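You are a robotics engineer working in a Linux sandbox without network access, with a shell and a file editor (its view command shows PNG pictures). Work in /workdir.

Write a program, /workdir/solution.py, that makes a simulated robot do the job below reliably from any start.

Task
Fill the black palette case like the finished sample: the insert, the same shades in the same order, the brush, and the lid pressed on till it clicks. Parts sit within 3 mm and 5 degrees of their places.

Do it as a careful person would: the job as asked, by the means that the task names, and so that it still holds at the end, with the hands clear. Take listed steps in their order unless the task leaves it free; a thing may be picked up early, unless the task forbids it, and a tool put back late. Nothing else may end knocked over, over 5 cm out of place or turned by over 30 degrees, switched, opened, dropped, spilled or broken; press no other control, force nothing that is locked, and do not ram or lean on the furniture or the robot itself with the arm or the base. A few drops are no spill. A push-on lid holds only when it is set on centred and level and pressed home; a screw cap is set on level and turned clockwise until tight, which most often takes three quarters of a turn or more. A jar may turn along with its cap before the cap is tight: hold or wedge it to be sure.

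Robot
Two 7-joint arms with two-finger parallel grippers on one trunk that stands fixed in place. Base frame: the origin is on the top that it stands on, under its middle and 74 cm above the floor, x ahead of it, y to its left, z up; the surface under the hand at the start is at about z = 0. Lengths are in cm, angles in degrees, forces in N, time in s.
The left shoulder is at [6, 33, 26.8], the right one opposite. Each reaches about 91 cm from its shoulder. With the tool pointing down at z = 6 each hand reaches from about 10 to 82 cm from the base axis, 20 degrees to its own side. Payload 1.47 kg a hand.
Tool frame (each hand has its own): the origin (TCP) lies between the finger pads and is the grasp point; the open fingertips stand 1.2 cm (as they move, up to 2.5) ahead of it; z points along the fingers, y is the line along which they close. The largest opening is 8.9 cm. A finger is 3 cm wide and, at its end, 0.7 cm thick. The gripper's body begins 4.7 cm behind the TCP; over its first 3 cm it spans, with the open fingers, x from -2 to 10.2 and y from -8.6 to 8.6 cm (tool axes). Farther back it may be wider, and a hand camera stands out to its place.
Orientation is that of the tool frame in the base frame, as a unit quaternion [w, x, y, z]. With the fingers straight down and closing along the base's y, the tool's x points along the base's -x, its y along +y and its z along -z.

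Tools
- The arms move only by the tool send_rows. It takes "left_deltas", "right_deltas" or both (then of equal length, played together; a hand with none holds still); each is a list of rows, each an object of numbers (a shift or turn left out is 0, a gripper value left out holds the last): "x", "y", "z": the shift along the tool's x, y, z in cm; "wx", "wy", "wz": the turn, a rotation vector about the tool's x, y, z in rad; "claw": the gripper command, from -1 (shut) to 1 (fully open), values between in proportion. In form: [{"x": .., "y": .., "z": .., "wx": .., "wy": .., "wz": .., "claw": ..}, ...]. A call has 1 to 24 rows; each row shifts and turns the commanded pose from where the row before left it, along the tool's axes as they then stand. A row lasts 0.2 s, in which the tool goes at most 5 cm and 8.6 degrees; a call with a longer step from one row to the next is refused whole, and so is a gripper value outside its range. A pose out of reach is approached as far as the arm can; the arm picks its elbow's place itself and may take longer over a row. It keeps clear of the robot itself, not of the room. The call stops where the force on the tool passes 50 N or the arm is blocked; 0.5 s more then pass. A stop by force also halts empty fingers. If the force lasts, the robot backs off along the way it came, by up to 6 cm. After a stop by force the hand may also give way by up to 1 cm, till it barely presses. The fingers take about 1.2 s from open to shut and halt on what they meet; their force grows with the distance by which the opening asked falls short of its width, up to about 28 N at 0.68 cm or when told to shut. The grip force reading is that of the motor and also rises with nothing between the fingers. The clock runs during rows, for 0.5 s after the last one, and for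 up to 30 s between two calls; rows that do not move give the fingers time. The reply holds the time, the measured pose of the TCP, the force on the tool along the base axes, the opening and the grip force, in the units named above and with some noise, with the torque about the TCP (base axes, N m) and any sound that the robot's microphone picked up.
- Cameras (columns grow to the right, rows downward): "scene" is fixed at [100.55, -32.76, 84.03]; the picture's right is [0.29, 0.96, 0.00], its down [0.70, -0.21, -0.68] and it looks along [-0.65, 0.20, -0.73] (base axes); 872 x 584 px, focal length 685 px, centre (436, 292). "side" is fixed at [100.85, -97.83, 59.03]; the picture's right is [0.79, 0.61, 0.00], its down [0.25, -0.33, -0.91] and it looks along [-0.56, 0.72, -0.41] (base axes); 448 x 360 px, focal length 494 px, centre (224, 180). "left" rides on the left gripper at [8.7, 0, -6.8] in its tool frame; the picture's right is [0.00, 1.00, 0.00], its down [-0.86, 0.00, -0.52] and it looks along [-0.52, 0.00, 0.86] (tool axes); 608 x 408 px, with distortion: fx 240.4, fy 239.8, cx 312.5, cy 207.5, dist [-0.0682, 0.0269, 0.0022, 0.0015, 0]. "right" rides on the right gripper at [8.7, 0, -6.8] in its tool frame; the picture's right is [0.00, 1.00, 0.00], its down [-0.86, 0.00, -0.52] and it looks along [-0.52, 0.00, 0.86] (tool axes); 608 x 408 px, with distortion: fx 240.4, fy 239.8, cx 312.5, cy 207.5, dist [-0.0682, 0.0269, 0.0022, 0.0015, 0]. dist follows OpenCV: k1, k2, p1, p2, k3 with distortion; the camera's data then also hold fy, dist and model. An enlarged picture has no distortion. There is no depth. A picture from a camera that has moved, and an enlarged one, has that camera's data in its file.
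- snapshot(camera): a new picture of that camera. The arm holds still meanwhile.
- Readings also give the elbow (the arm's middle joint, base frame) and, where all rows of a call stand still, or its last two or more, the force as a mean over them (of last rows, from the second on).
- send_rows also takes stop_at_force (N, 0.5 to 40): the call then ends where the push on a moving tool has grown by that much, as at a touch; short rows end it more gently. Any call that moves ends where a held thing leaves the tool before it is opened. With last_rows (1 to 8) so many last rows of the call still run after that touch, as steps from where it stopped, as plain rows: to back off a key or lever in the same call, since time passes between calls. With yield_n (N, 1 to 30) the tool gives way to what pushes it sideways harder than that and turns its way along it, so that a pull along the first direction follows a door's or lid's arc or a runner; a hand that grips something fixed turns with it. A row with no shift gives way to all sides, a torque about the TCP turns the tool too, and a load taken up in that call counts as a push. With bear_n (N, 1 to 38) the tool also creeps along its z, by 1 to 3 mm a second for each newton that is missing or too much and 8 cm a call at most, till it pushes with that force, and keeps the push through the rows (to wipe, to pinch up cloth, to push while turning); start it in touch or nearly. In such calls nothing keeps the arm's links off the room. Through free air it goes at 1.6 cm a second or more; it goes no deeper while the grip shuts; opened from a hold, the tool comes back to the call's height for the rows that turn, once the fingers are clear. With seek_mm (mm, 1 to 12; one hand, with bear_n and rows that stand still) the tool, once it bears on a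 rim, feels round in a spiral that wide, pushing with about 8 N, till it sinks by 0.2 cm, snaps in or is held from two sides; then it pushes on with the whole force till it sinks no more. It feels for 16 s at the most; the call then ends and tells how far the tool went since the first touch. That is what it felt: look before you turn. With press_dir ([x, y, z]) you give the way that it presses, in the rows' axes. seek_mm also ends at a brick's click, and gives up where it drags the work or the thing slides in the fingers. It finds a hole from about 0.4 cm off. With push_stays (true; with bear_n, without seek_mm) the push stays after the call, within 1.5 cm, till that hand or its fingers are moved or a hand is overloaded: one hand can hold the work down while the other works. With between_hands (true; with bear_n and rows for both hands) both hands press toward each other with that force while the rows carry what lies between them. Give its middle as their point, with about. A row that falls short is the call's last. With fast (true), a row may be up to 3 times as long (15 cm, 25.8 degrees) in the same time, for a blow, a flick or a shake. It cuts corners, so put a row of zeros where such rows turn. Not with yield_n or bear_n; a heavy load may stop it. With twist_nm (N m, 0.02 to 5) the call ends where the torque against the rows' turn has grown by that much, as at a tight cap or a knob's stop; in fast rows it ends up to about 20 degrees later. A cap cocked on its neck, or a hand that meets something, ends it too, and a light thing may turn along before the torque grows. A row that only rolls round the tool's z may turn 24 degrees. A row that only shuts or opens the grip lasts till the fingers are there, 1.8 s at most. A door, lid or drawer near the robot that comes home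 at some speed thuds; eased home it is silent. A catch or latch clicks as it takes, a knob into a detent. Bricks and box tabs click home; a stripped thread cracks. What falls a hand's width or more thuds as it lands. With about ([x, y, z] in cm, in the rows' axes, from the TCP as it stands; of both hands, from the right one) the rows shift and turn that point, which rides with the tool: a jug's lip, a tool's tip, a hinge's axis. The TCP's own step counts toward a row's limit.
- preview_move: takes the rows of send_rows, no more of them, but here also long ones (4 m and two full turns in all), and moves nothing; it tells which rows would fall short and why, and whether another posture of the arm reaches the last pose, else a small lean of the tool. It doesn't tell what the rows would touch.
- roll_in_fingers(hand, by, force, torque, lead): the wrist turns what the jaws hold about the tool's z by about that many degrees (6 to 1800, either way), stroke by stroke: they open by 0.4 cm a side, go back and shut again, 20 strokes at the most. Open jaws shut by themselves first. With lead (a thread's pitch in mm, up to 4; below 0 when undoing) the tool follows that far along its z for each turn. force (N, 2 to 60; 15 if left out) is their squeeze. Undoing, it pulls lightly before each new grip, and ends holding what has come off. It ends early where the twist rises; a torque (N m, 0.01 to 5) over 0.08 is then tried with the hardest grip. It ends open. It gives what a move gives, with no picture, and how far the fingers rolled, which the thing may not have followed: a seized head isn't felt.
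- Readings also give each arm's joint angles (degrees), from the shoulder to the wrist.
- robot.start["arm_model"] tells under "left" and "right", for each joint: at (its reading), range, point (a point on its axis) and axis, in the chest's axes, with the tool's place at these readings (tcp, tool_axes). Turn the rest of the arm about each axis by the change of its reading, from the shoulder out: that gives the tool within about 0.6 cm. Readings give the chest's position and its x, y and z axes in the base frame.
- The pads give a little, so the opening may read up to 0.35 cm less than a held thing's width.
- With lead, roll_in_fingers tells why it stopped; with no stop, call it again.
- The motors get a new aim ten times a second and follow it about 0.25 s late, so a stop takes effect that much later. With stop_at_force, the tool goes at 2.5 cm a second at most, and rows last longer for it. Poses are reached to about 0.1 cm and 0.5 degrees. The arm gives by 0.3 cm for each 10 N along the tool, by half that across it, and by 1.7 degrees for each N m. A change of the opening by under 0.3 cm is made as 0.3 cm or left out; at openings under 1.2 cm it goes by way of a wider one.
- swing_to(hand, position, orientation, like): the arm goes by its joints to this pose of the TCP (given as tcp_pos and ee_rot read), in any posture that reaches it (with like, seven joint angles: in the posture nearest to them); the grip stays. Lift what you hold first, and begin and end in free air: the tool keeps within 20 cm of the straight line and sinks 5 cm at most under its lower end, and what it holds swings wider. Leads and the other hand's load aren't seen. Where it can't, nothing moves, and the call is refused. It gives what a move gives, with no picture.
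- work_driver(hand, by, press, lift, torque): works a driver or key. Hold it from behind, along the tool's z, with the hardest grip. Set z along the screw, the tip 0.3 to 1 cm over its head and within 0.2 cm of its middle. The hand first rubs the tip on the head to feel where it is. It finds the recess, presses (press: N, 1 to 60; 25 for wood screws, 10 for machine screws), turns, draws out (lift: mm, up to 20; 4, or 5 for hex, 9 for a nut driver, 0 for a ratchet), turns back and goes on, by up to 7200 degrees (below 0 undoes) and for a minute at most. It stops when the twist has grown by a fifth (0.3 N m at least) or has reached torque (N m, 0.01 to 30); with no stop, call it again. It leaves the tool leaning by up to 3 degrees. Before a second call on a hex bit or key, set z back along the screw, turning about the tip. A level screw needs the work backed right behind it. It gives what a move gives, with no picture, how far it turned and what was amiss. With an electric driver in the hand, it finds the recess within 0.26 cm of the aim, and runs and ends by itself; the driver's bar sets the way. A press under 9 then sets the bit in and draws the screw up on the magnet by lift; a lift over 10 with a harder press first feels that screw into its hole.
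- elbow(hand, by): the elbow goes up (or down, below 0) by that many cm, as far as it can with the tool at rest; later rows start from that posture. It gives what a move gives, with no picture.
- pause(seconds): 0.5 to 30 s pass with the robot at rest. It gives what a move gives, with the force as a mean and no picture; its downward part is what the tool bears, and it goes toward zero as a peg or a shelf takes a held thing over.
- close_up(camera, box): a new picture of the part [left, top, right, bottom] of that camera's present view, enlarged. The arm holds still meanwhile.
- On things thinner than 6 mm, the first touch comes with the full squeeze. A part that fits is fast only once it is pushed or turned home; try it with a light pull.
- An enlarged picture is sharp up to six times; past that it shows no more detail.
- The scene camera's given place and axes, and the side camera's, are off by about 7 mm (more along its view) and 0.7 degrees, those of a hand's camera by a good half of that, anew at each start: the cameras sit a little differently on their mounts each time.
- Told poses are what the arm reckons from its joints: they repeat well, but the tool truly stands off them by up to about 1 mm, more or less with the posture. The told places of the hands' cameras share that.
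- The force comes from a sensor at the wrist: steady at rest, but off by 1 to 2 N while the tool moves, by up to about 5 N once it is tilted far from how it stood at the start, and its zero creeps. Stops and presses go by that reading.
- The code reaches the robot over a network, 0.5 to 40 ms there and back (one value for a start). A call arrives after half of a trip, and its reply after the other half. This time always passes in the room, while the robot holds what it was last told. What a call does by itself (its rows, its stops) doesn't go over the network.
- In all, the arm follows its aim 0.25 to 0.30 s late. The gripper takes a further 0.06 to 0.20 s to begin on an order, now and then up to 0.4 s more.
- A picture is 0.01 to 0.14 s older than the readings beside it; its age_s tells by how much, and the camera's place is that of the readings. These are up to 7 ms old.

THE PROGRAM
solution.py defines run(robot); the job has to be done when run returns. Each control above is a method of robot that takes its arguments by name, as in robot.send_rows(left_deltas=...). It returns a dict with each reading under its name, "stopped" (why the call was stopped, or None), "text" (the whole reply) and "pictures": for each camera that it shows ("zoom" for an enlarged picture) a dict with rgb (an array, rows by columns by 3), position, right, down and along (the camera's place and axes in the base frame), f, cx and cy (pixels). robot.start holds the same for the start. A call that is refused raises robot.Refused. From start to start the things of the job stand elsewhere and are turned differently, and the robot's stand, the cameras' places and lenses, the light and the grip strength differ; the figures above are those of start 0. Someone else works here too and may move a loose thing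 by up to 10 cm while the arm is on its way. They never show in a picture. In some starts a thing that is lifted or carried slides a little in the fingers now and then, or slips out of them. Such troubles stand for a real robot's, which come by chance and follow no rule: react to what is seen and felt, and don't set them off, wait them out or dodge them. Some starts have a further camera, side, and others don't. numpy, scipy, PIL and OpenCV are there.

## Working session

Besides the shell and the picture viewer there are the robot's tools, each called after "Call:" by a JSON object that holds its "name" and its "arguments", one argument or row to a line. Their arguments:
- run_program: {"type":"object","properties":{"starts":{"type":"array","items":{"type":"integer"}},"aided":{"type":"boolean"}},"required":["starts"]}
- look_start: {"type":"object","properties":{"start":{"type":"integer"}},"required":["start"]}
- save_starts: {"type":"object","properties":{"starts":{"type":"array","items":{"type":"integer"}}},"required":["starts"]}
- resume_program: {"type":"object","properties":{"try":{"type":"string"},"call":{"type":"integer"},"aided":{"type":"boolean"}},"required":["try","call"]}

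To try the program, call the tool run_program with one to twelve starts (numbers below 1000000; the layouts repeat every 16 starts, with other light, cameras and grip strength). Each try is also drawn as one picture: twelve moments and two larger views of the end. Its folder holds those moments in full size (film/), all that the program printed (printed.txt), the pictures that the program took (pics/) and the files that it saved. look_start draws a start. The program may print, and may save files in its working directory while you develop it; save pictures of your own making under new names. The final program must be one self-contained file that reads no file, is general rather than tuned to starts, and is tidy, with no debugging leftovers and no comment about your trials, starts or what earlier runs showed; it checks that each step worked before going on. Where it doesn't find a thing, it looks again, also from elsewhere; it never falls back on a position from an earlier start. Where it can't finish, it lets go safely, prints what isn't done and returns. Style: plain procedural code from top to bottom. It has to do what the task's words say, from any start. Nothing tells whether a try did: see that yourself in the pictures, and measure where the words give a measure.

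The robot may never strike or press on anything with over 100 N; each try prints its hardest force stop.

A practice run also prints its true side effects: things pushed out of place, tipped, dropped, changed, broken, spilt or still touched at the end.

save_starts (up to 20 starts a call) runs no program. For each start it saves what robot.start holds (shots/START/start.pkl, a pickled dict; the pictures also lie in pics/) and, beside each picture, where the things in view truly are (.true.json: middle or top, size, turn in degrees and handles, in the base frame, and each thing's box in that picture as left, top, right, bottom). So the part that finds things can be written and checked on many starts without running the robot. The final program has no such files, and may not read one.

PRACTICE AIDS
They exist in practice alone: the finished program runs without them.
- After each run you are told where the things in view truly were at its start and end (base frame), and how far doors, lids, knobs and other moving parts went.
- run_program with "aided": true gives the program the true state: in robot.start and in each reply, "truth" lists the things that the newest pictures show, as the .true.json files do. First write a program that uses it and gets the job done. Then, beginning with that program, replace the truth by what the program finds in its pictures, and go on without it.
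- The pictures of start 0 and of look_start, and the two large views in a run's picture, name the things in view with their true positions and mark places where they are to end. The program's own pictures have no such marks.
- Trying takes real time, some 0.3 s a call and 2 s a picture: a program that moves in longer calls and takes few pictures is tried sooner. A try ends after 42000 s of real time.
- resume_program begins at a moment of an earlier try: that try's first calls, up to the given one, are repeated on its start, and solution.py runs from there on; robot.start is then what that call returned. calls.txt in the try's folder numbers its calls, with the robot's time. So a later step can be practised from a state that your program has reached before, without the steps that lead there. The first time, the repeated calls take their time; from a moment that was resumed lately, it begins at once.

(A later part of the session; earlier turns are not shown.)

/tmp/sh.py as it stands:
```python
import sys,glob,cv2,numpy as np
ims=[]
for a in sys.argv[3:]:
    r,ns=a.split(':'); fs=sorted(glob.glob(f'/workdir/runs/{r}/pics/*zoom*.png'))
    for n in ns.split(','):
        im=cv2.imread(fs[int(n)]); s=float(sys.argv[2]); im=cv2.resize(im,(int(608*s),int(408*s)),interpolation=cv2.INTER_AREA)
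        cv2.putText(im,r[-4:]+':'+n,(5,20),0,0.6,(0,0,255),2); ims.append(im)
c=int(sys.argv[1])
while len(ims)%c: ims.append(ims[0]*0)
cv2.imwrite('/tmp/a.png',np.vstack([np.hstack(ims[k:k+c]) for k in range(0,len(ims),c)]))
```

Call:
{"name": "run_program", "arguments": {
  "starts": [2000,2001,2002,2004,2005,2006,2007,2008,2009,2010,2011,2012]
}}

```text
start 2000: the program ran to its end; ended at 739 s after 741 calls; force stops 0; side effects: none; picture: runs/039_start2000/film.png
truly, at the start (base frame, cm): palette insert middle [22.3, 5.8, 1.5], turned -42.0 degrees; pink eyeshadow middle [52.6, -37.2, 2.3], turned 135.0 degrees; cream eyeshadow middle [44.4, -29.1, 2.3], turned 135.0 degrees; purple eyeshadow middle [62.4, -27.3, 2.3], turned 135.0 degrees; orange eyeshadow middle [54.3, -19.2, 2.3], turned 135.0 degrees; brown eyeshadow middle [53.5, -28.3, 2.3], turned 135.0 degrees; eye brush middle [30.6, 6.6, 2.1], turned 135.0 degrees; palette lid middle [13.7, -6.2, 1.4], turned 43.0 degrees; finished sample middle [30.1, -23.6, 3.9], turned 135.0 degrees; green eyeshadow middle [49.4, -24.2, 2.3], turned 135.0 degrees; blue eyeshadow middle [48.5, -33.2, 2.3], turned 135.0 degrees; palette case middle [37.7, -16.0, 1.5], turned 135.0 degrees; palette kit board middle [38.4, -15.3, 1.1], turned 135.0 degrees
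truly, at the end (base frame, cm): palette insert middle [37.8, -16.2, 1.8], turned 135.0 degrees; pink eyeshadow middle [41.6, -21.1, 2.2], turned 135.0 degrees; cream eyeshadow middle [39.4, -18.9, 2.2], turned 135.0 degrees; purple eyeshadow middle [37.2, -16.7, 2.2], turned 135.0 degrees; orange eyeshadow middle [35.0, -14.5, 2.2], turned 136.0 degrees; brown eyeshadow middle [32.9, -12.3, 2.2], turned 119.0 degrees; eye brush middle [38.9, -15.0, 2.3], turned 135.0 degrees; palette lid middle [37.7, -16.2, 2.5], turned -45.0 degrees; palette case middle [37.7, -16.2, 1.5], turned 135.0 degrees; finished sample middle [30.2, -23.6, 3.9], turned 135.0 degrees; palette kit board middle [38.4, -15.3, 1.1], turned 135.0 degrees; green eyeshadow middle [49.4, -24.2, 2.3], turned 135.0 degrees; blue eyeshadow middle [48.6, -33.2, 2.3], turned 135.0 degrees
Done: the case is filled like the sample and its lid has clicked shut.

start 2001: the program ran to its end; ended at 722 s after 709 calls; force stops 0; side effects: none; picture: runs/039_start2001/film.png
truly, at the start (base frame, cm): palette insert middle [28.5, -2.6, 1.5], turned 135.0 degrees; pink eyeshadow middle [56.1, -40.8, 2.3], turned 135.0 degrees; cream eyeshadow middle [47.9, -32.7, 2.3], turned 135.0 degrees; purple eyeshadow middle [66.0, -30.9, 2.3], turned 135.0 degrees; orange eyeshadow middle [57.8, -22.8, 2.3], turned 135.0 degrees; brown eyeshadow middle [57.0, -31.8, 2.3], turned 135.0 degrees; eye brush middle [34.2, 3.0, 2.1], turned 135.0 degrees; palette lid middle [23.8, -17.5, 1.4], turned 46.0 degrees; blue eyeshadow middle [52.0, -36.8, 2.3], turned 135.0 degrees; finished sample middle [33.7, -27.2, 3.9], turned 135.0 degrees; green eyeshadow middle [52.9, -27.7, 2.3], turned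 135.0 degrees; palette case middle [41.2, -19.6, 1.5], turned 135.0 degrees; palette kit board middle [41.9, -18.9, 1.1], turned 135.0 degrees
truly, at the end (base frame, cm): palette insert middle [41.2, -19.5, 1.9], turned 135.0 degrees; pink eyeshadow middle [44.9, -24.5, 2.2], turned 138.0 degrees; cream eyeshadow middle [42.8, -22.3, 2.2], turned 135.0 degrees; purple eyeshadow middle [40.6, -20.1, 2.2], turned 135.0 degrees; orange eyeshadow middle [38.4, -17.9, 2.2], turned 135.0 degrees; brown eyeshadow middle [36.2, -15.7, 2.2], turned 133.0 degrees; eye brush middle [42.4, -18.5, 2.3], turned 135.0 degrees; palette lid middle [41.2, -19.6, 2.5], turned -45.0 degrees; palette case middle [41.2, -19.6, 1.5], turned 135.0 degrees; finished sample middle [33.7, -27.1, 3.9], turned 135.0 degrees; palette kit board middle [41.9, -18.9, 1.1], turned 135.0 degrees; green eyeshadow middle [52.9, -27.7, 2.3], turned 135.0 degrees; blue eyeshadow middle [52.1, -36.8, 2.3], turned 135.0 degrees
Done: the case is filled like the sample and its lid has clicked shut.

start 2002: the program ran to its end; ended at 740 s after 701 calls; force stops 0; side effects: none; picture: runs/039_start2002/film.png
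truly, at the start (base frame, cm): palette insert middle [25.0, 0.9, 1.5], turned 135.0 degrees; pink eyeshadow middle [52.6, -37.2, 2.3], turned 135.0 degrees; cream eyeshadow middle [44.4, -29.1, 2.3], turned 135.0 degrees; purple eyeshadow middle [62.4, -27.3, 2.3], turned 135.0 degrees; orange eyeshadow middle [54.3, -19.2, 2.3], turned 135.0 degrees; brown eyeshadow middle [53.5, -28.3, 2.3], turned 135.0 degrees; eye brush middle [30.6, 6.6, 2.1], turned 135.0 degrees; palette lid middle [15.7, -6.5, 1.4], turned -42.0 degrees; finished sample middle [30.1, -23.6, 3.9], turned 135.0 degrees; green eyeshadow middle [49.4, -24.2, 2.3], turned 135.0 degrees; blue eyeshadow middle [48.5, -33.2, 2.3], turned 135.0 degrees; palette case middle [37.7, -16.0, 1.5], turned 135.0 degrees; palette kit board middle [38.4, -15.3, 1.1], turned 135.0 degrees
truly, at the end (base frame, cm): palette insert middle [37.8, -16.0, 1.8], turned 135.0 degrees; pink eyeshadow middle [41.7, -21.0, 2.2], turned 135.0 degrees; cream eyeshadow middle [39.5, -18.8, 2.2], turned 135.0 degrees; purple eyeshadow middle [37.3, -16.6, 2.2], turned 136.0 degrees; orange eyeshadow middle [35.1, -14.4, 2.2], turned 135.0 degrees; brown eyeshadow middle [32.9, -12.2, 2.2], turned -45.0 degrees; eye brush middle [38.9, -14.9, 2.3], turned 135.0 degrees; palette lid middle [37.8, -16.0, 2.5], turned 135.0 degrees; palette case middle [37.8, -16.0, 1.5], turned 135.0 degrees; finished sample middle [30.2, -23.6, 3.9], turned 135.0 degrees; palette kit board middle [38.4, -15.3, 1.1], turned 135.0 degrees; green eyeshadow middle [49.4, -24.2, 2.3], turned 135.0 degrees; blue eyeshadow middle [48.5, -33.2, 2.3], turned 135.0 degrees
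Done: the case is filled like the sample and its lid has clicked shut.

start 2004: the program ran to its end; ended at 737 s after 708 calls; force stops 0; side effects: none; picture: runs/039_start2004/film.png
truly, at the start (base frame, cm): palette insert middle [19.0, 5.9, 1.5], turned -66.0 degrees; pink eyeshadow middle [52.6, -37.2, 2.3], turned 135.0 degrees; cream eyeshadow middle [44.4, -29.1, 2.3], turned 135.0 degrees; purple eyeshadow middle [62.4, -27.3, 2.3], turned 135.0 degrees; orange eyeshadow middle [54.3, -19.2, 2.3], turned 135.0 degrees; brown eyeshadow middle [53.5, -28.3, 2.3], turned 135.0 degrees; eye brush middle [30.6, 6.6, 2.1], turned 135.0 degrees; palette lid middle [15.5, -11.2, 1.4], turned 89.0 degrees; blue eyeshadow middle [48.5, -33.2, 2.3], turned 135.0 degrees; green eyeshadow middle [49.4, -24.2, 2.3], turned 135.0 degrees; finished sample middle [30.1, -23.6, 3.9], turned 135.0 degrees; palette case middle [37.7, -16.0, 1.5], turned 135.0 degrees; palette kit board middle [38.4, -15.3, 1.1], turned 135.0 degrees
truly, at the end (base frame, cm): palette insert middle [37.8, -16.0, 1.8], turned 135.0 degrees; pink eyeshadow middle [41.6, -21.0, 2.2], turned 135.0 degrees; cream eyeshadow middle [39.5, -18.8, 2.2], turned 135.0 degrees; purple eyeshadow middle [37.3, -16.5, 2.2], turned 134.0 degrees; orange eyeshadow middle [35.1, -14.4, 2.2], turned 134.0 degrees; brown eyeshadow middle [32.9, -12.2, 2.2], turned -45.0 degrees; eye brush middle [38.9, -14.8, 2.3], turned 135.0 degrees; palette lid middle [37.8, -16.0, 2.5], turned -45.0 degrees; palette case middle [37.8, -16.0, 1.5], turned 135.0 degrees; finished sample middle [30.2, -23.6, 3.9], turned 135.0 degrees; palette kit board middle [38.4, -15.3, 1.1], turned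 135.0 degrees; green eyeshadow middle [49.4, -24.1, 2.3], turned 135.0 degrees; blue eyeshadow middle [48.6, -33.2, 2.3], turned 135.0 degrees
Done: the case is filled like the sample and its lid has clicked shut.

start 2005: the program ran to its end; ended at 719 s after 711 calls; force stops 0; side effects: none; picture: runs/039_start2005/film.png
truly, at the start (base frame, cm): palette insert middle [20.9, 4.3, 1.5], turned -75.0 degrees; pink eyeshadow middle [52.6, -37.2, 2.3], turned 135.0 degrees; cream eyeshadow middle [44.4, -29.1, 2.3], turned 135.0 degrees; purple eyeshadow middle [62.4, -27.3, 2.3], turned 135.0 degrees; orange eyeshadow middle [54.3, -19.2, 2.3], turned 135.0 degrees; brown eyeshadow middle [53.5, -28.3, 2.3], turned 135.0 degrees; eye brush middle [30.6, 6.6, 2.1], turned 135.0 degrees; palette lid middle [10.4, -8.6, 1.4], turned -127.0 degrees; blue eyeshadow middle [48.5, -33.2, 2.3], turned 135.0 degrees; green eyeshadow middle [49.4, -24.2, 2.3], turned 135.0 degrees; finished sample middle [30.1, -23.6, 3.9], turned 135.0 degrees; palette case middle [37.7, -16.0, 1.5], turned 135.0 degrees; palette kit board middle [38.4, -15.3, 1.1], turned 135.0 degrees
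truly, at the end (base frame, cm): palette insert middle [37.7, -16.0, 1.8], turned 135.0 degrees; pink eyeshadow middle [41.5, -20.9, 2.2], turned 135.0 degrees; cream eyeshadow middle [39.3, -18.7, 2.2], turned 135.0 degrees; purple eyeshadow middle [37.2, -16.6, 2.2], turned 135.0 degrees; orange eyeshadow middle [34.9, -14.4, 2.2], turned 136.0 degrees; brown eyeshadow middle [32.7, -12.2, 2.2], turned -46.0 degrees; eye brush middle [38.8, -14.9, 2.3], turned 135.0 degrees; palette lid middle [37.6, -16.0, 2.5], turned 135.0 degrees; palette case middle [37.6, -16.0, 1.5], turned 135.0 degrees; finished sample middle [30.1, -23.6, 3.9], turned 135.0 degrees; palette kit board middle [38.4, -15.3, 1.1], turned 135.0 degrees; green eyeshadow middle [49.4, -24.2, 2.3], turned 135.0 degrees; blue eyeshadow middle [48.5, -33.2, 2.3], turned 135.0 degrees
Done: the case is filled like the sample and its lid has clicked shut.

start 2006: the program ran to its end; ended at 738 s after 703 calls; force stops 0; side effects: none; picture: runs/039_start2006/film.png
truly, at the start (base frame, cm): palette insert middle [23.5, 1.3, 1.5], turned 131.0 degrees; pink eyeshadow middle [52.6, -37.2, 2.3], turned 135.0 degrees; cream eyeshadow middle [44.4, -29.1, 2.3], turned 135.0 degrees; purple eyeshadow middle [62.4, -27.3, 2.3], turned 135.0 degrees; orange eyeshadow middle [54.3, -19.2, 2.3], turned 135.0 degrees; brown eyeshadow middle [53.5, -28.3, 2.3], turned 135.0 degrees; eye brush middle [30.6, 6.6, 2.1], turned 135.0 degrees; palette lid middle [9.6, -10.1, 1.4], turned 57.0 degrees; blue eyeshadow middle [48.5, -33.2, 2.3], turned 135.0 degrees; green eyeshadow middle [49.4, -24.2, 2.3], turned 135.0 degrees; palette case middle [37.7, -16.0, 1.5], turned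 135.0 degrees; palette kit board middle [38.4, -15.3, 1.1], turned 135.0 degrees; finished sample middle [30.1, -23.6, 3.9], turned 135.0 degrees
truly, at the end (base frame, cm): palette insert middle [37.6, -15.9, 1.9], turned 135.0 degrees; pink eyeshadow middle [41.5, -20.8, 2.2], turned 135.0 degrees; cream eyeshadow middle [39.3, -18.7, 2.2], turned 136.0 degrees; purple eyeshadow middle [37.1, -16.5, 2.2], turned 135.0 degrees; orange eyeshadow middle [34.9, -14.4, 2.2], turned 136.0 degrees; brown eyeshadow middle [32.7, -12.2, 2.2], turned -45.0 degrees; eye brush middle [38.8, -14.8, 2.3], turned 136.0 degrees; palette lid middle [37.6, -16.0, 2.5], turned -45.0 degrees; palette case middle [37.6, -16.0, 1.5], turned 135.0 degrees; finished sample middle [30.1, -23.6, 3.9], turned 135.0 degrees; palette kit board middle [38.4, -15.3, 1.1], turned 135.0 degrees; green eyeshadow middle [49.4, -24.2, 2.3], turned 135.0 degrees; blue eyeshadow middle [48.5, -33.2, 2.3], turned 135.0 degrees
Done: the case is filled like the sample and its lid has clicked shut.

start 2007: the program ran to its end; ended at 719 s after 706 calls; force stops 0; side effects: none; picture: runs/039_start2007/film.png
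truly, at the start (base frame, cm): palette insert middle [24.0, 5.5, 1.5], turned -41.0 degrees; pink eyeshadow middle [52.6, -37.2, 2.3], turned 135.0 degrees; cream eyeshadow middle [44.4, -29.1, 2.3], turned 135.0 degrees; purple eyeshadow middle [62.4, -27.3, 2.3], turned 135.0 degrees; orange eyeshadow middle [54.3, -19.2, 2.3], turned 135.0 degrees; brown eyeshadow middle [53.5, -28.3, 2.3], turned 135.0 degrees; eye brush middle [30.6, 6.6, 2.1], turned 135.0 degrees; palette lid middle [18.2, -5.8, 1.4], turned 135.0 degrees; palette kit board middle [38.4, -15.3, 1.1], turned 135.0 degrees; palette case middle [37.7, -16.0, 1.5], turned 135.0 degrees; finished sample middle [30.1, -23.6, 3.9], turned 135.0 degrees; blue eyeshadow middle [48.5, -33.2, 2.3], turned 135.0 degrees; green eyeshadow middle [49.4, -24.2, 2.3], turned 135.0 degrees
truly, at the end (base frame, cm): palette insert middle [37.8, -16.0, 1.9], turned 135.0 degrees; pink eyeshadow middle [41.7, -21.0, 2.2], turned 135.0 degrees; cream eyeshadow middle [39.5, -18.8, 2.2], turned 135.0 degrees; purple eyeshadow middle [37.2, -16.6, 2.2], turned 135.0 degrees; orange eyeshadow middle [35.1, -14.4, 2.2], turned 135.0 degrees; brown eyeshadow middle [32.9, -12.2, 2.2], turned -45.0 degrees; eye brush middle [38.9, -14.8, 2.3], turned 135.0 degrees; palette lid middle [37.7, -16.0, 2.5], turned -45.0 degrees; palette case middle [37.7, -16.0, 1.5], turned 135.0 degrees; finished sample middle [30.1, -23.6, 3.9], turned 135.0 degrees; palette kit board middle [38.4, -15.3, 1.1], turned 135.0 degrees; green eyeshadow middle [49.4, -24.2, 2.3], turned 135.0 degrees; blue eyeshadow middle [48.5, -33.2, 2.3], turned 135.0 degrees
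Done: the case is filled like the sample and its lid has clicked shut.

start 2008: the program ran to its end; ended at 725 s after 702 calls; force stops 0; side effects: none; picture: runs/039_start2008/film.png
truly, at the start (base frame, cm): palette insert middle [20.2, -1.5, 1.5], turned -3.0 degrees; pink eyeshadow middle [52.6, -37.2, 2.3], turned 135.0 degrees; cream eyeshadow middle [44.4, -29.1, 2.3], turned 135.0 degrees; purple eyeshadow middle [62.4, -27.3, 2.3], turned 135.0 degrees; orange eyeshadow middle [54.3, -19.2, 2.3], turned 135.0 degrees; brown eyeshadow middle [53.5, -28.3, 2.3], turned 135.0 degrees; eye brush middle [30.6, 6.6, 2.1], turned 135.0 degrees; palette lid middle [47.9, -5.5, 1.4], turned 105.0 degrees; finished sample middle [30.1, -23.6, 3.9], turned 135.0 degrees; palette case middle [37.7, -16.0, 1.5], turned 135.0 degrees; palette kit board middle [38.4, -15.3, 1.1], turned 135.0 degrees; blue eyeshadow middle [48.5, -33.2, 2.3], turned 135.0 degrees; green eyeshadow middle [49.4, -24.2, 2.3], turned 135.0 degrees
truly, at the end (base frame, cm): palette insert middle [37.7, -16.0, 1.8], turned 135.0 degrees; pink eyeshadow middle [41.5, -21.0, 2.2], turned 134.0 degrees; cream eyeshadow middle [39.3, -18.8, 2.2], turned 136.0 degrees; purple eyeshadow middle [37.1, -16.6, 2.2], turned 135.0 degrees; orange eyeshadow middle [34.9, -14.4, 2.2], turned 135.0 degrees; brown eyeshadow middle [32.8, -12.2, 2.2], turned -45.0 degrees; eye brush middle [38.7, -14.9, 2.3], turned 135.0 degrees; palette lid middle [37.6, -16.0, 2.5], turned -45.0 degrees; palette case middle [37.6, -16.0, 1.5], turned 135.0 degrees; finished sample middle [30.1, -23.6, 3.9], turned 135.0 degrees; palette kit board middle [38.4, -15.3, 1.1], turned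 135.0 degrees; green eyeshadow middle [49.4, -24.2, 2.3], turned 135.0 degrees; blue eyeshadow middle [48.5, -33.2, 2.3], turned 135.0 degrees
Done: the case is filled like the sample and its lid has clicked shut.

start 2009: the program ran to its end; ended at 731 s after 708 calls; force stops 0; side effects: none; picture: runs/039_start2009/film.png
truly, at the start (base frame, cm): palette insert middle [40.1, -0.6, 1.5], turned -145.0 degrees; pink eyeshadow middle [52.6, -37.2, 2.3], turned 135.0 degrees; cream eyeshadow middle [44.4, -29.1, 2.3], turned 135.0 degrees; purple eyeshadow middle [62.4, -27.3, 2.3], turned 135.0 degrees; orange eyeshadow middle [54.3, -19.2, 2.3], turned 135.0 degrees; brown eyeshadow middle [53.5, -28.3, 2.3], turned 135.0 degrees; eye brush middle [30.6, 6.6, 2.1], turned 135.0 degrees; palette lid middle [17.6, -11.9, 1.4], turned 40.0 degrees; finished sample middle [30.1, -23.6, 3.9], turned 135.0 degrees; green eyeshadow middle [49.4, -24.2, 2.3], turned 135.0 degrees; palette case middle [37.7, -16.0, 1.5], turned 135.0 degrees; blue eyeshadow middle [48.5, -33.2, 2.3], turned 135.0 degrees; palette kit board middle [38.4, -15.3, 1.1], turned 135.0 degrees
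truly, at the end (base frame, cm): palette insert middle [37.8, -16.1, 1.9], turned 135.0 degrees; pink eyeshadow middle [41.6, -21.1, 2.2], turned 133.0 degrees; cream eyeshadow middle [39.5, -18.9, 2.2], turned 135.0 degrees; purple eyeshadow middle [37.2, -16.7, 2.2], turned 135.0 degrees; orange eyeshadow middle [35.1, -14.5, 2.2], turned 135.0 degrees; brown eyeshadow middle [32.9, -12.3, 2.2], turned -45.0 degrees; eye brush middle [38.8, -15.0, 2.3], turned 135.0 degrees; palette lid middle [37.7, -16.1, 2.5], turned -45.0 degrees; palette case middle [37.7, -16.1, 1.5], turned 135.0 degrees; finished sample middle [30.2, -23.6, 3.9], turned 135.0 degrees; palette kit board middle [38.4, -15.3, 1.1], turned 135.0 degrees; green eyeshadow middle [49.4, -24.2, 2.3], turned 135.0 degrees; blue eyeshadow middle [48.5, -33.2, 2.3], turned 135.0 degrees
Done: the case is filled like the sample and its lid has clicked shut.

start 2010: the program ran to its end; ended at 806 s after 761 calls; force stops 0; side effects: none; picture: runs/039_start2010/film.png
truly, at the start (base frame, cm): palette insert middle [25.0, 0.9, 1.5], turned 135.0 degrees; pink eyeshadow middle [52.6, -37.2, 2.3], turned 135.0 degrees; cream eyeshadow middle [44.4, -29.1, 2.3], turned 135.0 degrees; purple eyeshadow middle [62.4, -27.3, 2.3], turned 135.0 degrees; orange eyeshadow middle [54.3, -19.2, 2.3], turned 135.0 degrees; brown eyeshadow middle [53.5, -28.3, 2.3], turned 135.0 degrees; eye brush middle [30.6, 6.6, 2.1], turned 135.0 degrees; palette lid middle [12.2, -8.8, 1.4], turned -118.0 degrees; palette case middle [37.7, -16.0, 1.5], turned 135.0 degrees; palette kit board middle [38.4, -15.3, 1.1], turned 135.0 degrees; finished sample middle [30.1, -23.6, 3.9], turned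 135.0 degrees; green eyeshadow middle [49.4, -24.2, 2.3], turned 135.0 degrees
truly, at the end (base frame, cm): palette insert middle [37.7, -16.0, 1.8], turned 135.0 degrees; pink eyeshadow middle [41.5, -20.9, 2.2], turned 135.0 degrees; cream eyeshadow middle [39.3, -18.7, 2.2], turned 134.0 degrees; purple eyeshadow middle [37.1, -16.5, 2.2], turned 133.0 degrees; orange eyeshadow middle [34.9, -14.4, 2.2], turned 147.0 degrees; brown eyeshadow middle [32.7, -12.3, 2.2], turned -43.0 degrees; eye brush middle [38.8, -14.9, 2.3], turned 135.0 degrees; palette lid middle [37.6, -16.0, 2.5], turned 135.0 degrees; palette case middle [37.6, -16.0, 1.5], turned 135.0 degrees; finished sample middle [30.2, -23.6, 3.9], turned 135.0 degrees; palette kit board middle [38.4, -15.3, 1.1], turned 135.0 degrees; green eyeshadow middle [49.4, -24.1, 2.3], turned 135.0 degrees; blue eyeshadow middle [48.5, -33.2, 2.3], turned 135.0 degrees
Done: the case is filled like the sample and its lid has clicked shut.

start 2011: the program ran to its end; ended at 720 s after 700 calls; force stops 0; side effects: none; picture: runs/039_start2011/film.png
truly, at the start (base frame, cm): palette insert middle [25.0, 0.9, 1.5], turned 135.0 degrees; pink eyeshadow middle [52.6, -37.2, 2.3], turned 135.0 degrees; cream eyeshadow middle [44.4, -29.1, 2.3], turned 135.0 degrees; purple eyeshadow middle [62.4, -27.3, 2.3], turned 135.0 degrees; orange eyeshadow middle [54.3, -19.2, 2.3], turned 135.0 degrees; brown eyeshadow middle [53.5, -28.3, 2.3], turned 135.0 degrees; eye brush middle [30.6, 6.6, 2.1], turned 135.0 degrees; palette lid middle [18.2, -5.8, 1.4], turned 135.0 degrees; finished sample middle [30.1, -23.6, 3.9], turned 135.0 degrees; green eyeshadow middle [49.4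, -24.2, 2.3], turned 135.0 degrees; blue eyeshadow middle [48.5, -33.2, 2.3], turned 135.0 degrees; palette case middle [37.7, -16.0, 1.5], turned 135.0 degrees; palette kit board middle [38.4, -15.3, 1.1], turned 135.0 degrees
truly, at the end (base frame, cm): palette insert middle [37.8, -15.9, 1.9], turned 135.0 degrees; pink eyeshadow middle [41.6, -20.9, 2.2], turned 135.0 degrees; cream eyeshadow middle [39.4, -18.6, 2.2], turned 136.0 degrees; purple eyeshadow middle [37.2, -16.5, 2.2], turned 135.0 degrees; orange eyeshadow middle [35.0, -14.2, 2.2], turned 134.0 degrees; brown eyeshadow middle [32.8, -12.1, 2.2], turned -45.0 degrees; eye brush middle [38.8, -14.8, 2.3], turned 135.0 degrees; palette lid middle [37.7, -15.9, 2.5], turned -45.0 degrees; palette case middle [37.7, -15.9, 1.5], turned 135.0 degrees; finished sample middle [30.2, -23.6, 3.9], turned 135.0 degrees; palette kit board middle [38.4, -15.3, 1.1], turned 135.0 degrees; green eyeshadow middle [49.4, -24.2, 2.3], turned 135.0 degrees; blue eyeshadow middle [48.5, -33.2, 2.3], turned 135.0 degrees
Done: the case is filled like the sample and its lid has clicked shut.

start 2012: the program ran to its end; ended at 741 s after 706 calls; force stops 0; side effects: none; picture: runs/039_start2012/film.png
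truly, at the start (base frame, cm): palette insert middle [32.0, -6.1, 1.5], turned 135.0 degrees; pink eyeshadow middle [59.6, -44.3, 2.3], turned 135.0 degrees; cream eyeshadow middle [51.5, -36.2, 2.3], turned 135.0 degrees; purple eyeshadow middle [69.5, -34.4, 2.3], turned 135.0 degrees; orange eyeshadow middle [61.4, -26.3, 2.3], turned 135.0 degrees; brown eyeshadow middle [60.5, -35.3, 2.3], turned 135.0 degrees; eye brush middle [37.7, -0.5, 2.1], turned 135.0 degrees; palette lid middle [25.3, -12.9, 1.4], turned 135.0 degrees; finished sample middle [37.2, -30.7, 3.9], turned 135.0 degrees; blue eyeshadow middle [55.6, -40.3, 2.3], turned 135.0 degrees; green eyeshadow middle [56.4, -31.2, 2.3], turned 135.0 degrees; palette case middle [44.8, -23.1, 1.5], turned 135.0 degrees; palette kit board middle [45.5, -22.4, 1.1], turned 135.0 degrees
truly, at the end (base frame, cm): palette insert middle [44.8, -23.0, 1.9], turned 135.0 degrees; pink eyeshadow middle [48.7, -27.9, 2.2], turned 135.0 degrees; cream eyeshadow middle [46.4, -25.8, 2.2], turned 135.0 degrees; purple eyeshadow middle [44.3, -23.6, 2.2], turned 135.0 degrees; orange eyeshadow middle [42.1, -21.4, 2.2], turned 134.0 degrees; brown eyeshadow middle [39.9, -19.2, 2.2], turned 135.0 degrees; eye brush middle [46.0, -21.9, 2.3], turned 135.0 degrees; palette lid middle [44.8, -23.0, 2.5], turned -45.0 degrees; palette case middle [44.8, -23.0, 1.5], turned 135.0 degrees; finished sample middle [37.2, -30.7, 3.9], turned 135.0 degrees; palette kit board middle [45.5, -22.4, 1.1], turned 135.0 degrees; green eyeshadow middle [56.5, -31.2, 2.3], turned 135.0 degrees; blue eyeshadow middle [55.6, -40.3, 2.3], turned 135.0 degrees
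Done: the case is filled like the sample and its lid has clicked shut.
```

```bash
cd /workdir && md5sum solution.py runs/039_start2012/solution.py && python3 - <<'E'
import glob,os
for d in sorted(glob.glob('runs/039_*')):
    L=[l.split() for l in open(d+'/calls.txt')]
    idx=[int(l[0]) for l in L if l[3]=='close_up']
    gaps=[b-a for a,b in zip([0]+idx,idx+[len(L)])]
    print(d[14:],len(idx),' '.join(f'{i}:{g}' for i,g in enumerate(gaps) if g>8))
E
```

```text
13eed85b27ea30530e256ff4e38c2158  solution.py
13eed85b27ea30530e256ff4e38c2158  runs/039_start2012/solution.py
2000 95 12:19 23:18 25:19 28:21 32:15 34:18 41:17 43:18 50:16 52:18 59:15 61:18 68:21 72:15 74:18 81:16 83:18 86:30 90:17 92:20 95:18
2001 91 12:20 23:18 25:20 28:23 32:15 34:17 41:17 43:17 50:15 52:18 59:16 61:18 68:17 70:18 77:17 79:18 82:31 86:19 88:17 91:17
2002 91 12:20 23:16 25:19 28:22 32:15 34:17 41:17 43:17 50:16 52:18 59:17 61:18 68:16 70:17 77:15 79:17 82:30 86:18 88:19 91:16
2004 91 12:20 23:17 25:20 28:24 32:15 34:17 41:17 43:18 50:17 52:18 59:16 61:17 68:17 70:17 77:16 79:18 82:29 86:18 88:19 91:18
2005 91 12:20 23:17 25:20 28:23 32:15 34:18 41:17 43:18 50:17 52:18 59:16 61:17 68:16 70:17 77:17 79:18 82:30 86:17 88:21 91:16
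2006 91 12:20 23:17 25:19 28:21 32:15 34:18 41:18 43:18 50:15 52:17 59:15 61:17 68:16 70:18 77:17 79:18 82:30 86:18 88:19 91:17
2007 91 12:20 23:16 25:19 28:23 32:15 34:18 41:19 43:18 50:16 52:18 59:16 61:18 68:16 70:18 77:17 79:18 82:30 86:17 88:19 91:15
2008 91 12:20 23:18 25:19 28:22 32:15 34:18 41:18 43:18 50:15 52:17 59:15 61:18 68:15 70:18 77:16 79:17 82:30 86:17 88:18 91:17
2009 91 12:20 23:17 25:20 28:23 32:16 34:17 41:19 43:17 50:16 52:17 59:17 61:17 68:15 70:18 77:16 79:18 82:29 86:19 88:19 91:16
2010 98 12:20 23:19 25:20 28:23 32:15 34:18 41:17 43:18 50:18 52:18 59:15 61:17 68:16 70:17 77:21 84:17 86:18 89:30 93:17 95:20 98:18
2011 91 12:20 23:17 25:19 28:22 32:16 34:17 41:18 43:17 50:15 52:17 59:15 61:17 68:16 70:18 77:16 79:18 82:30 86:17 88:18 91:17
2012 91 12:19 23:17 25:20 28:24 32:15 34:17 41:18 43:17 50:16 52:17 59:16 61:17 68:15 70:17 77:15 79:17 82:30 86:19 88:20 91:17
```

View /workdir/runs/039_start2010/film.png

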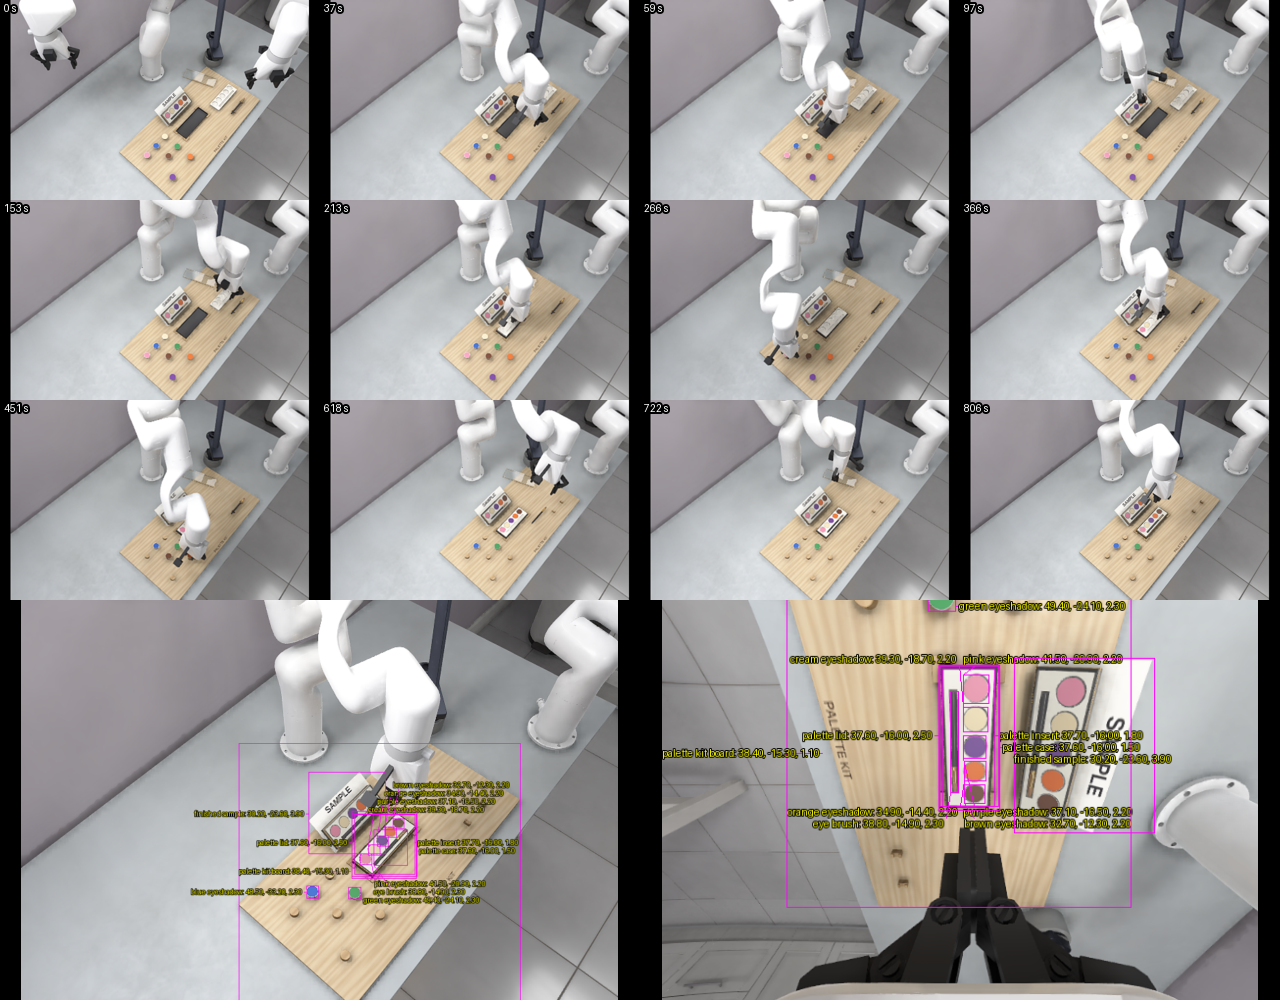

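```bash
cd /workdir && python3 /tmp/sh.py 4 0.5 039_start2000:66,67,68,70,71,72,75,76 039_start2010:76,77,79,81,82,83,84,88
```

```text
(no output)
```

View /tmp/a.png

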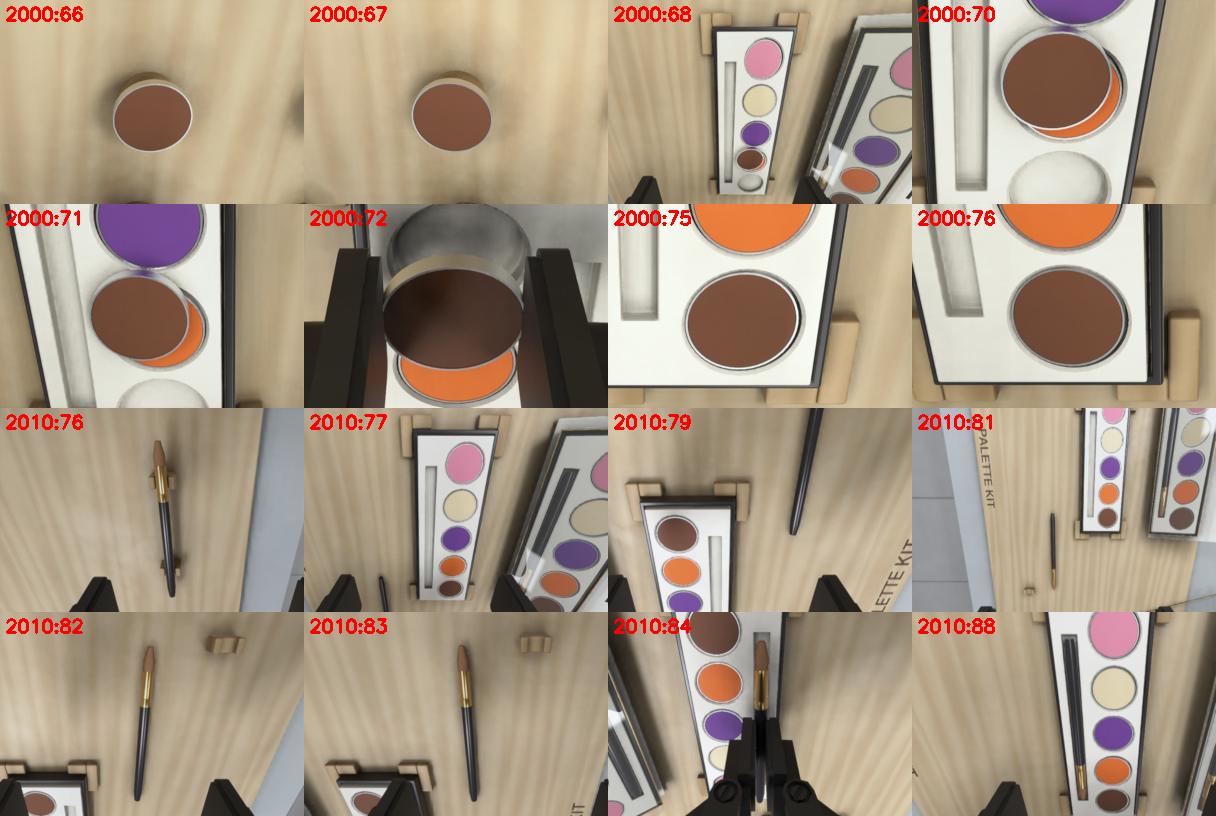

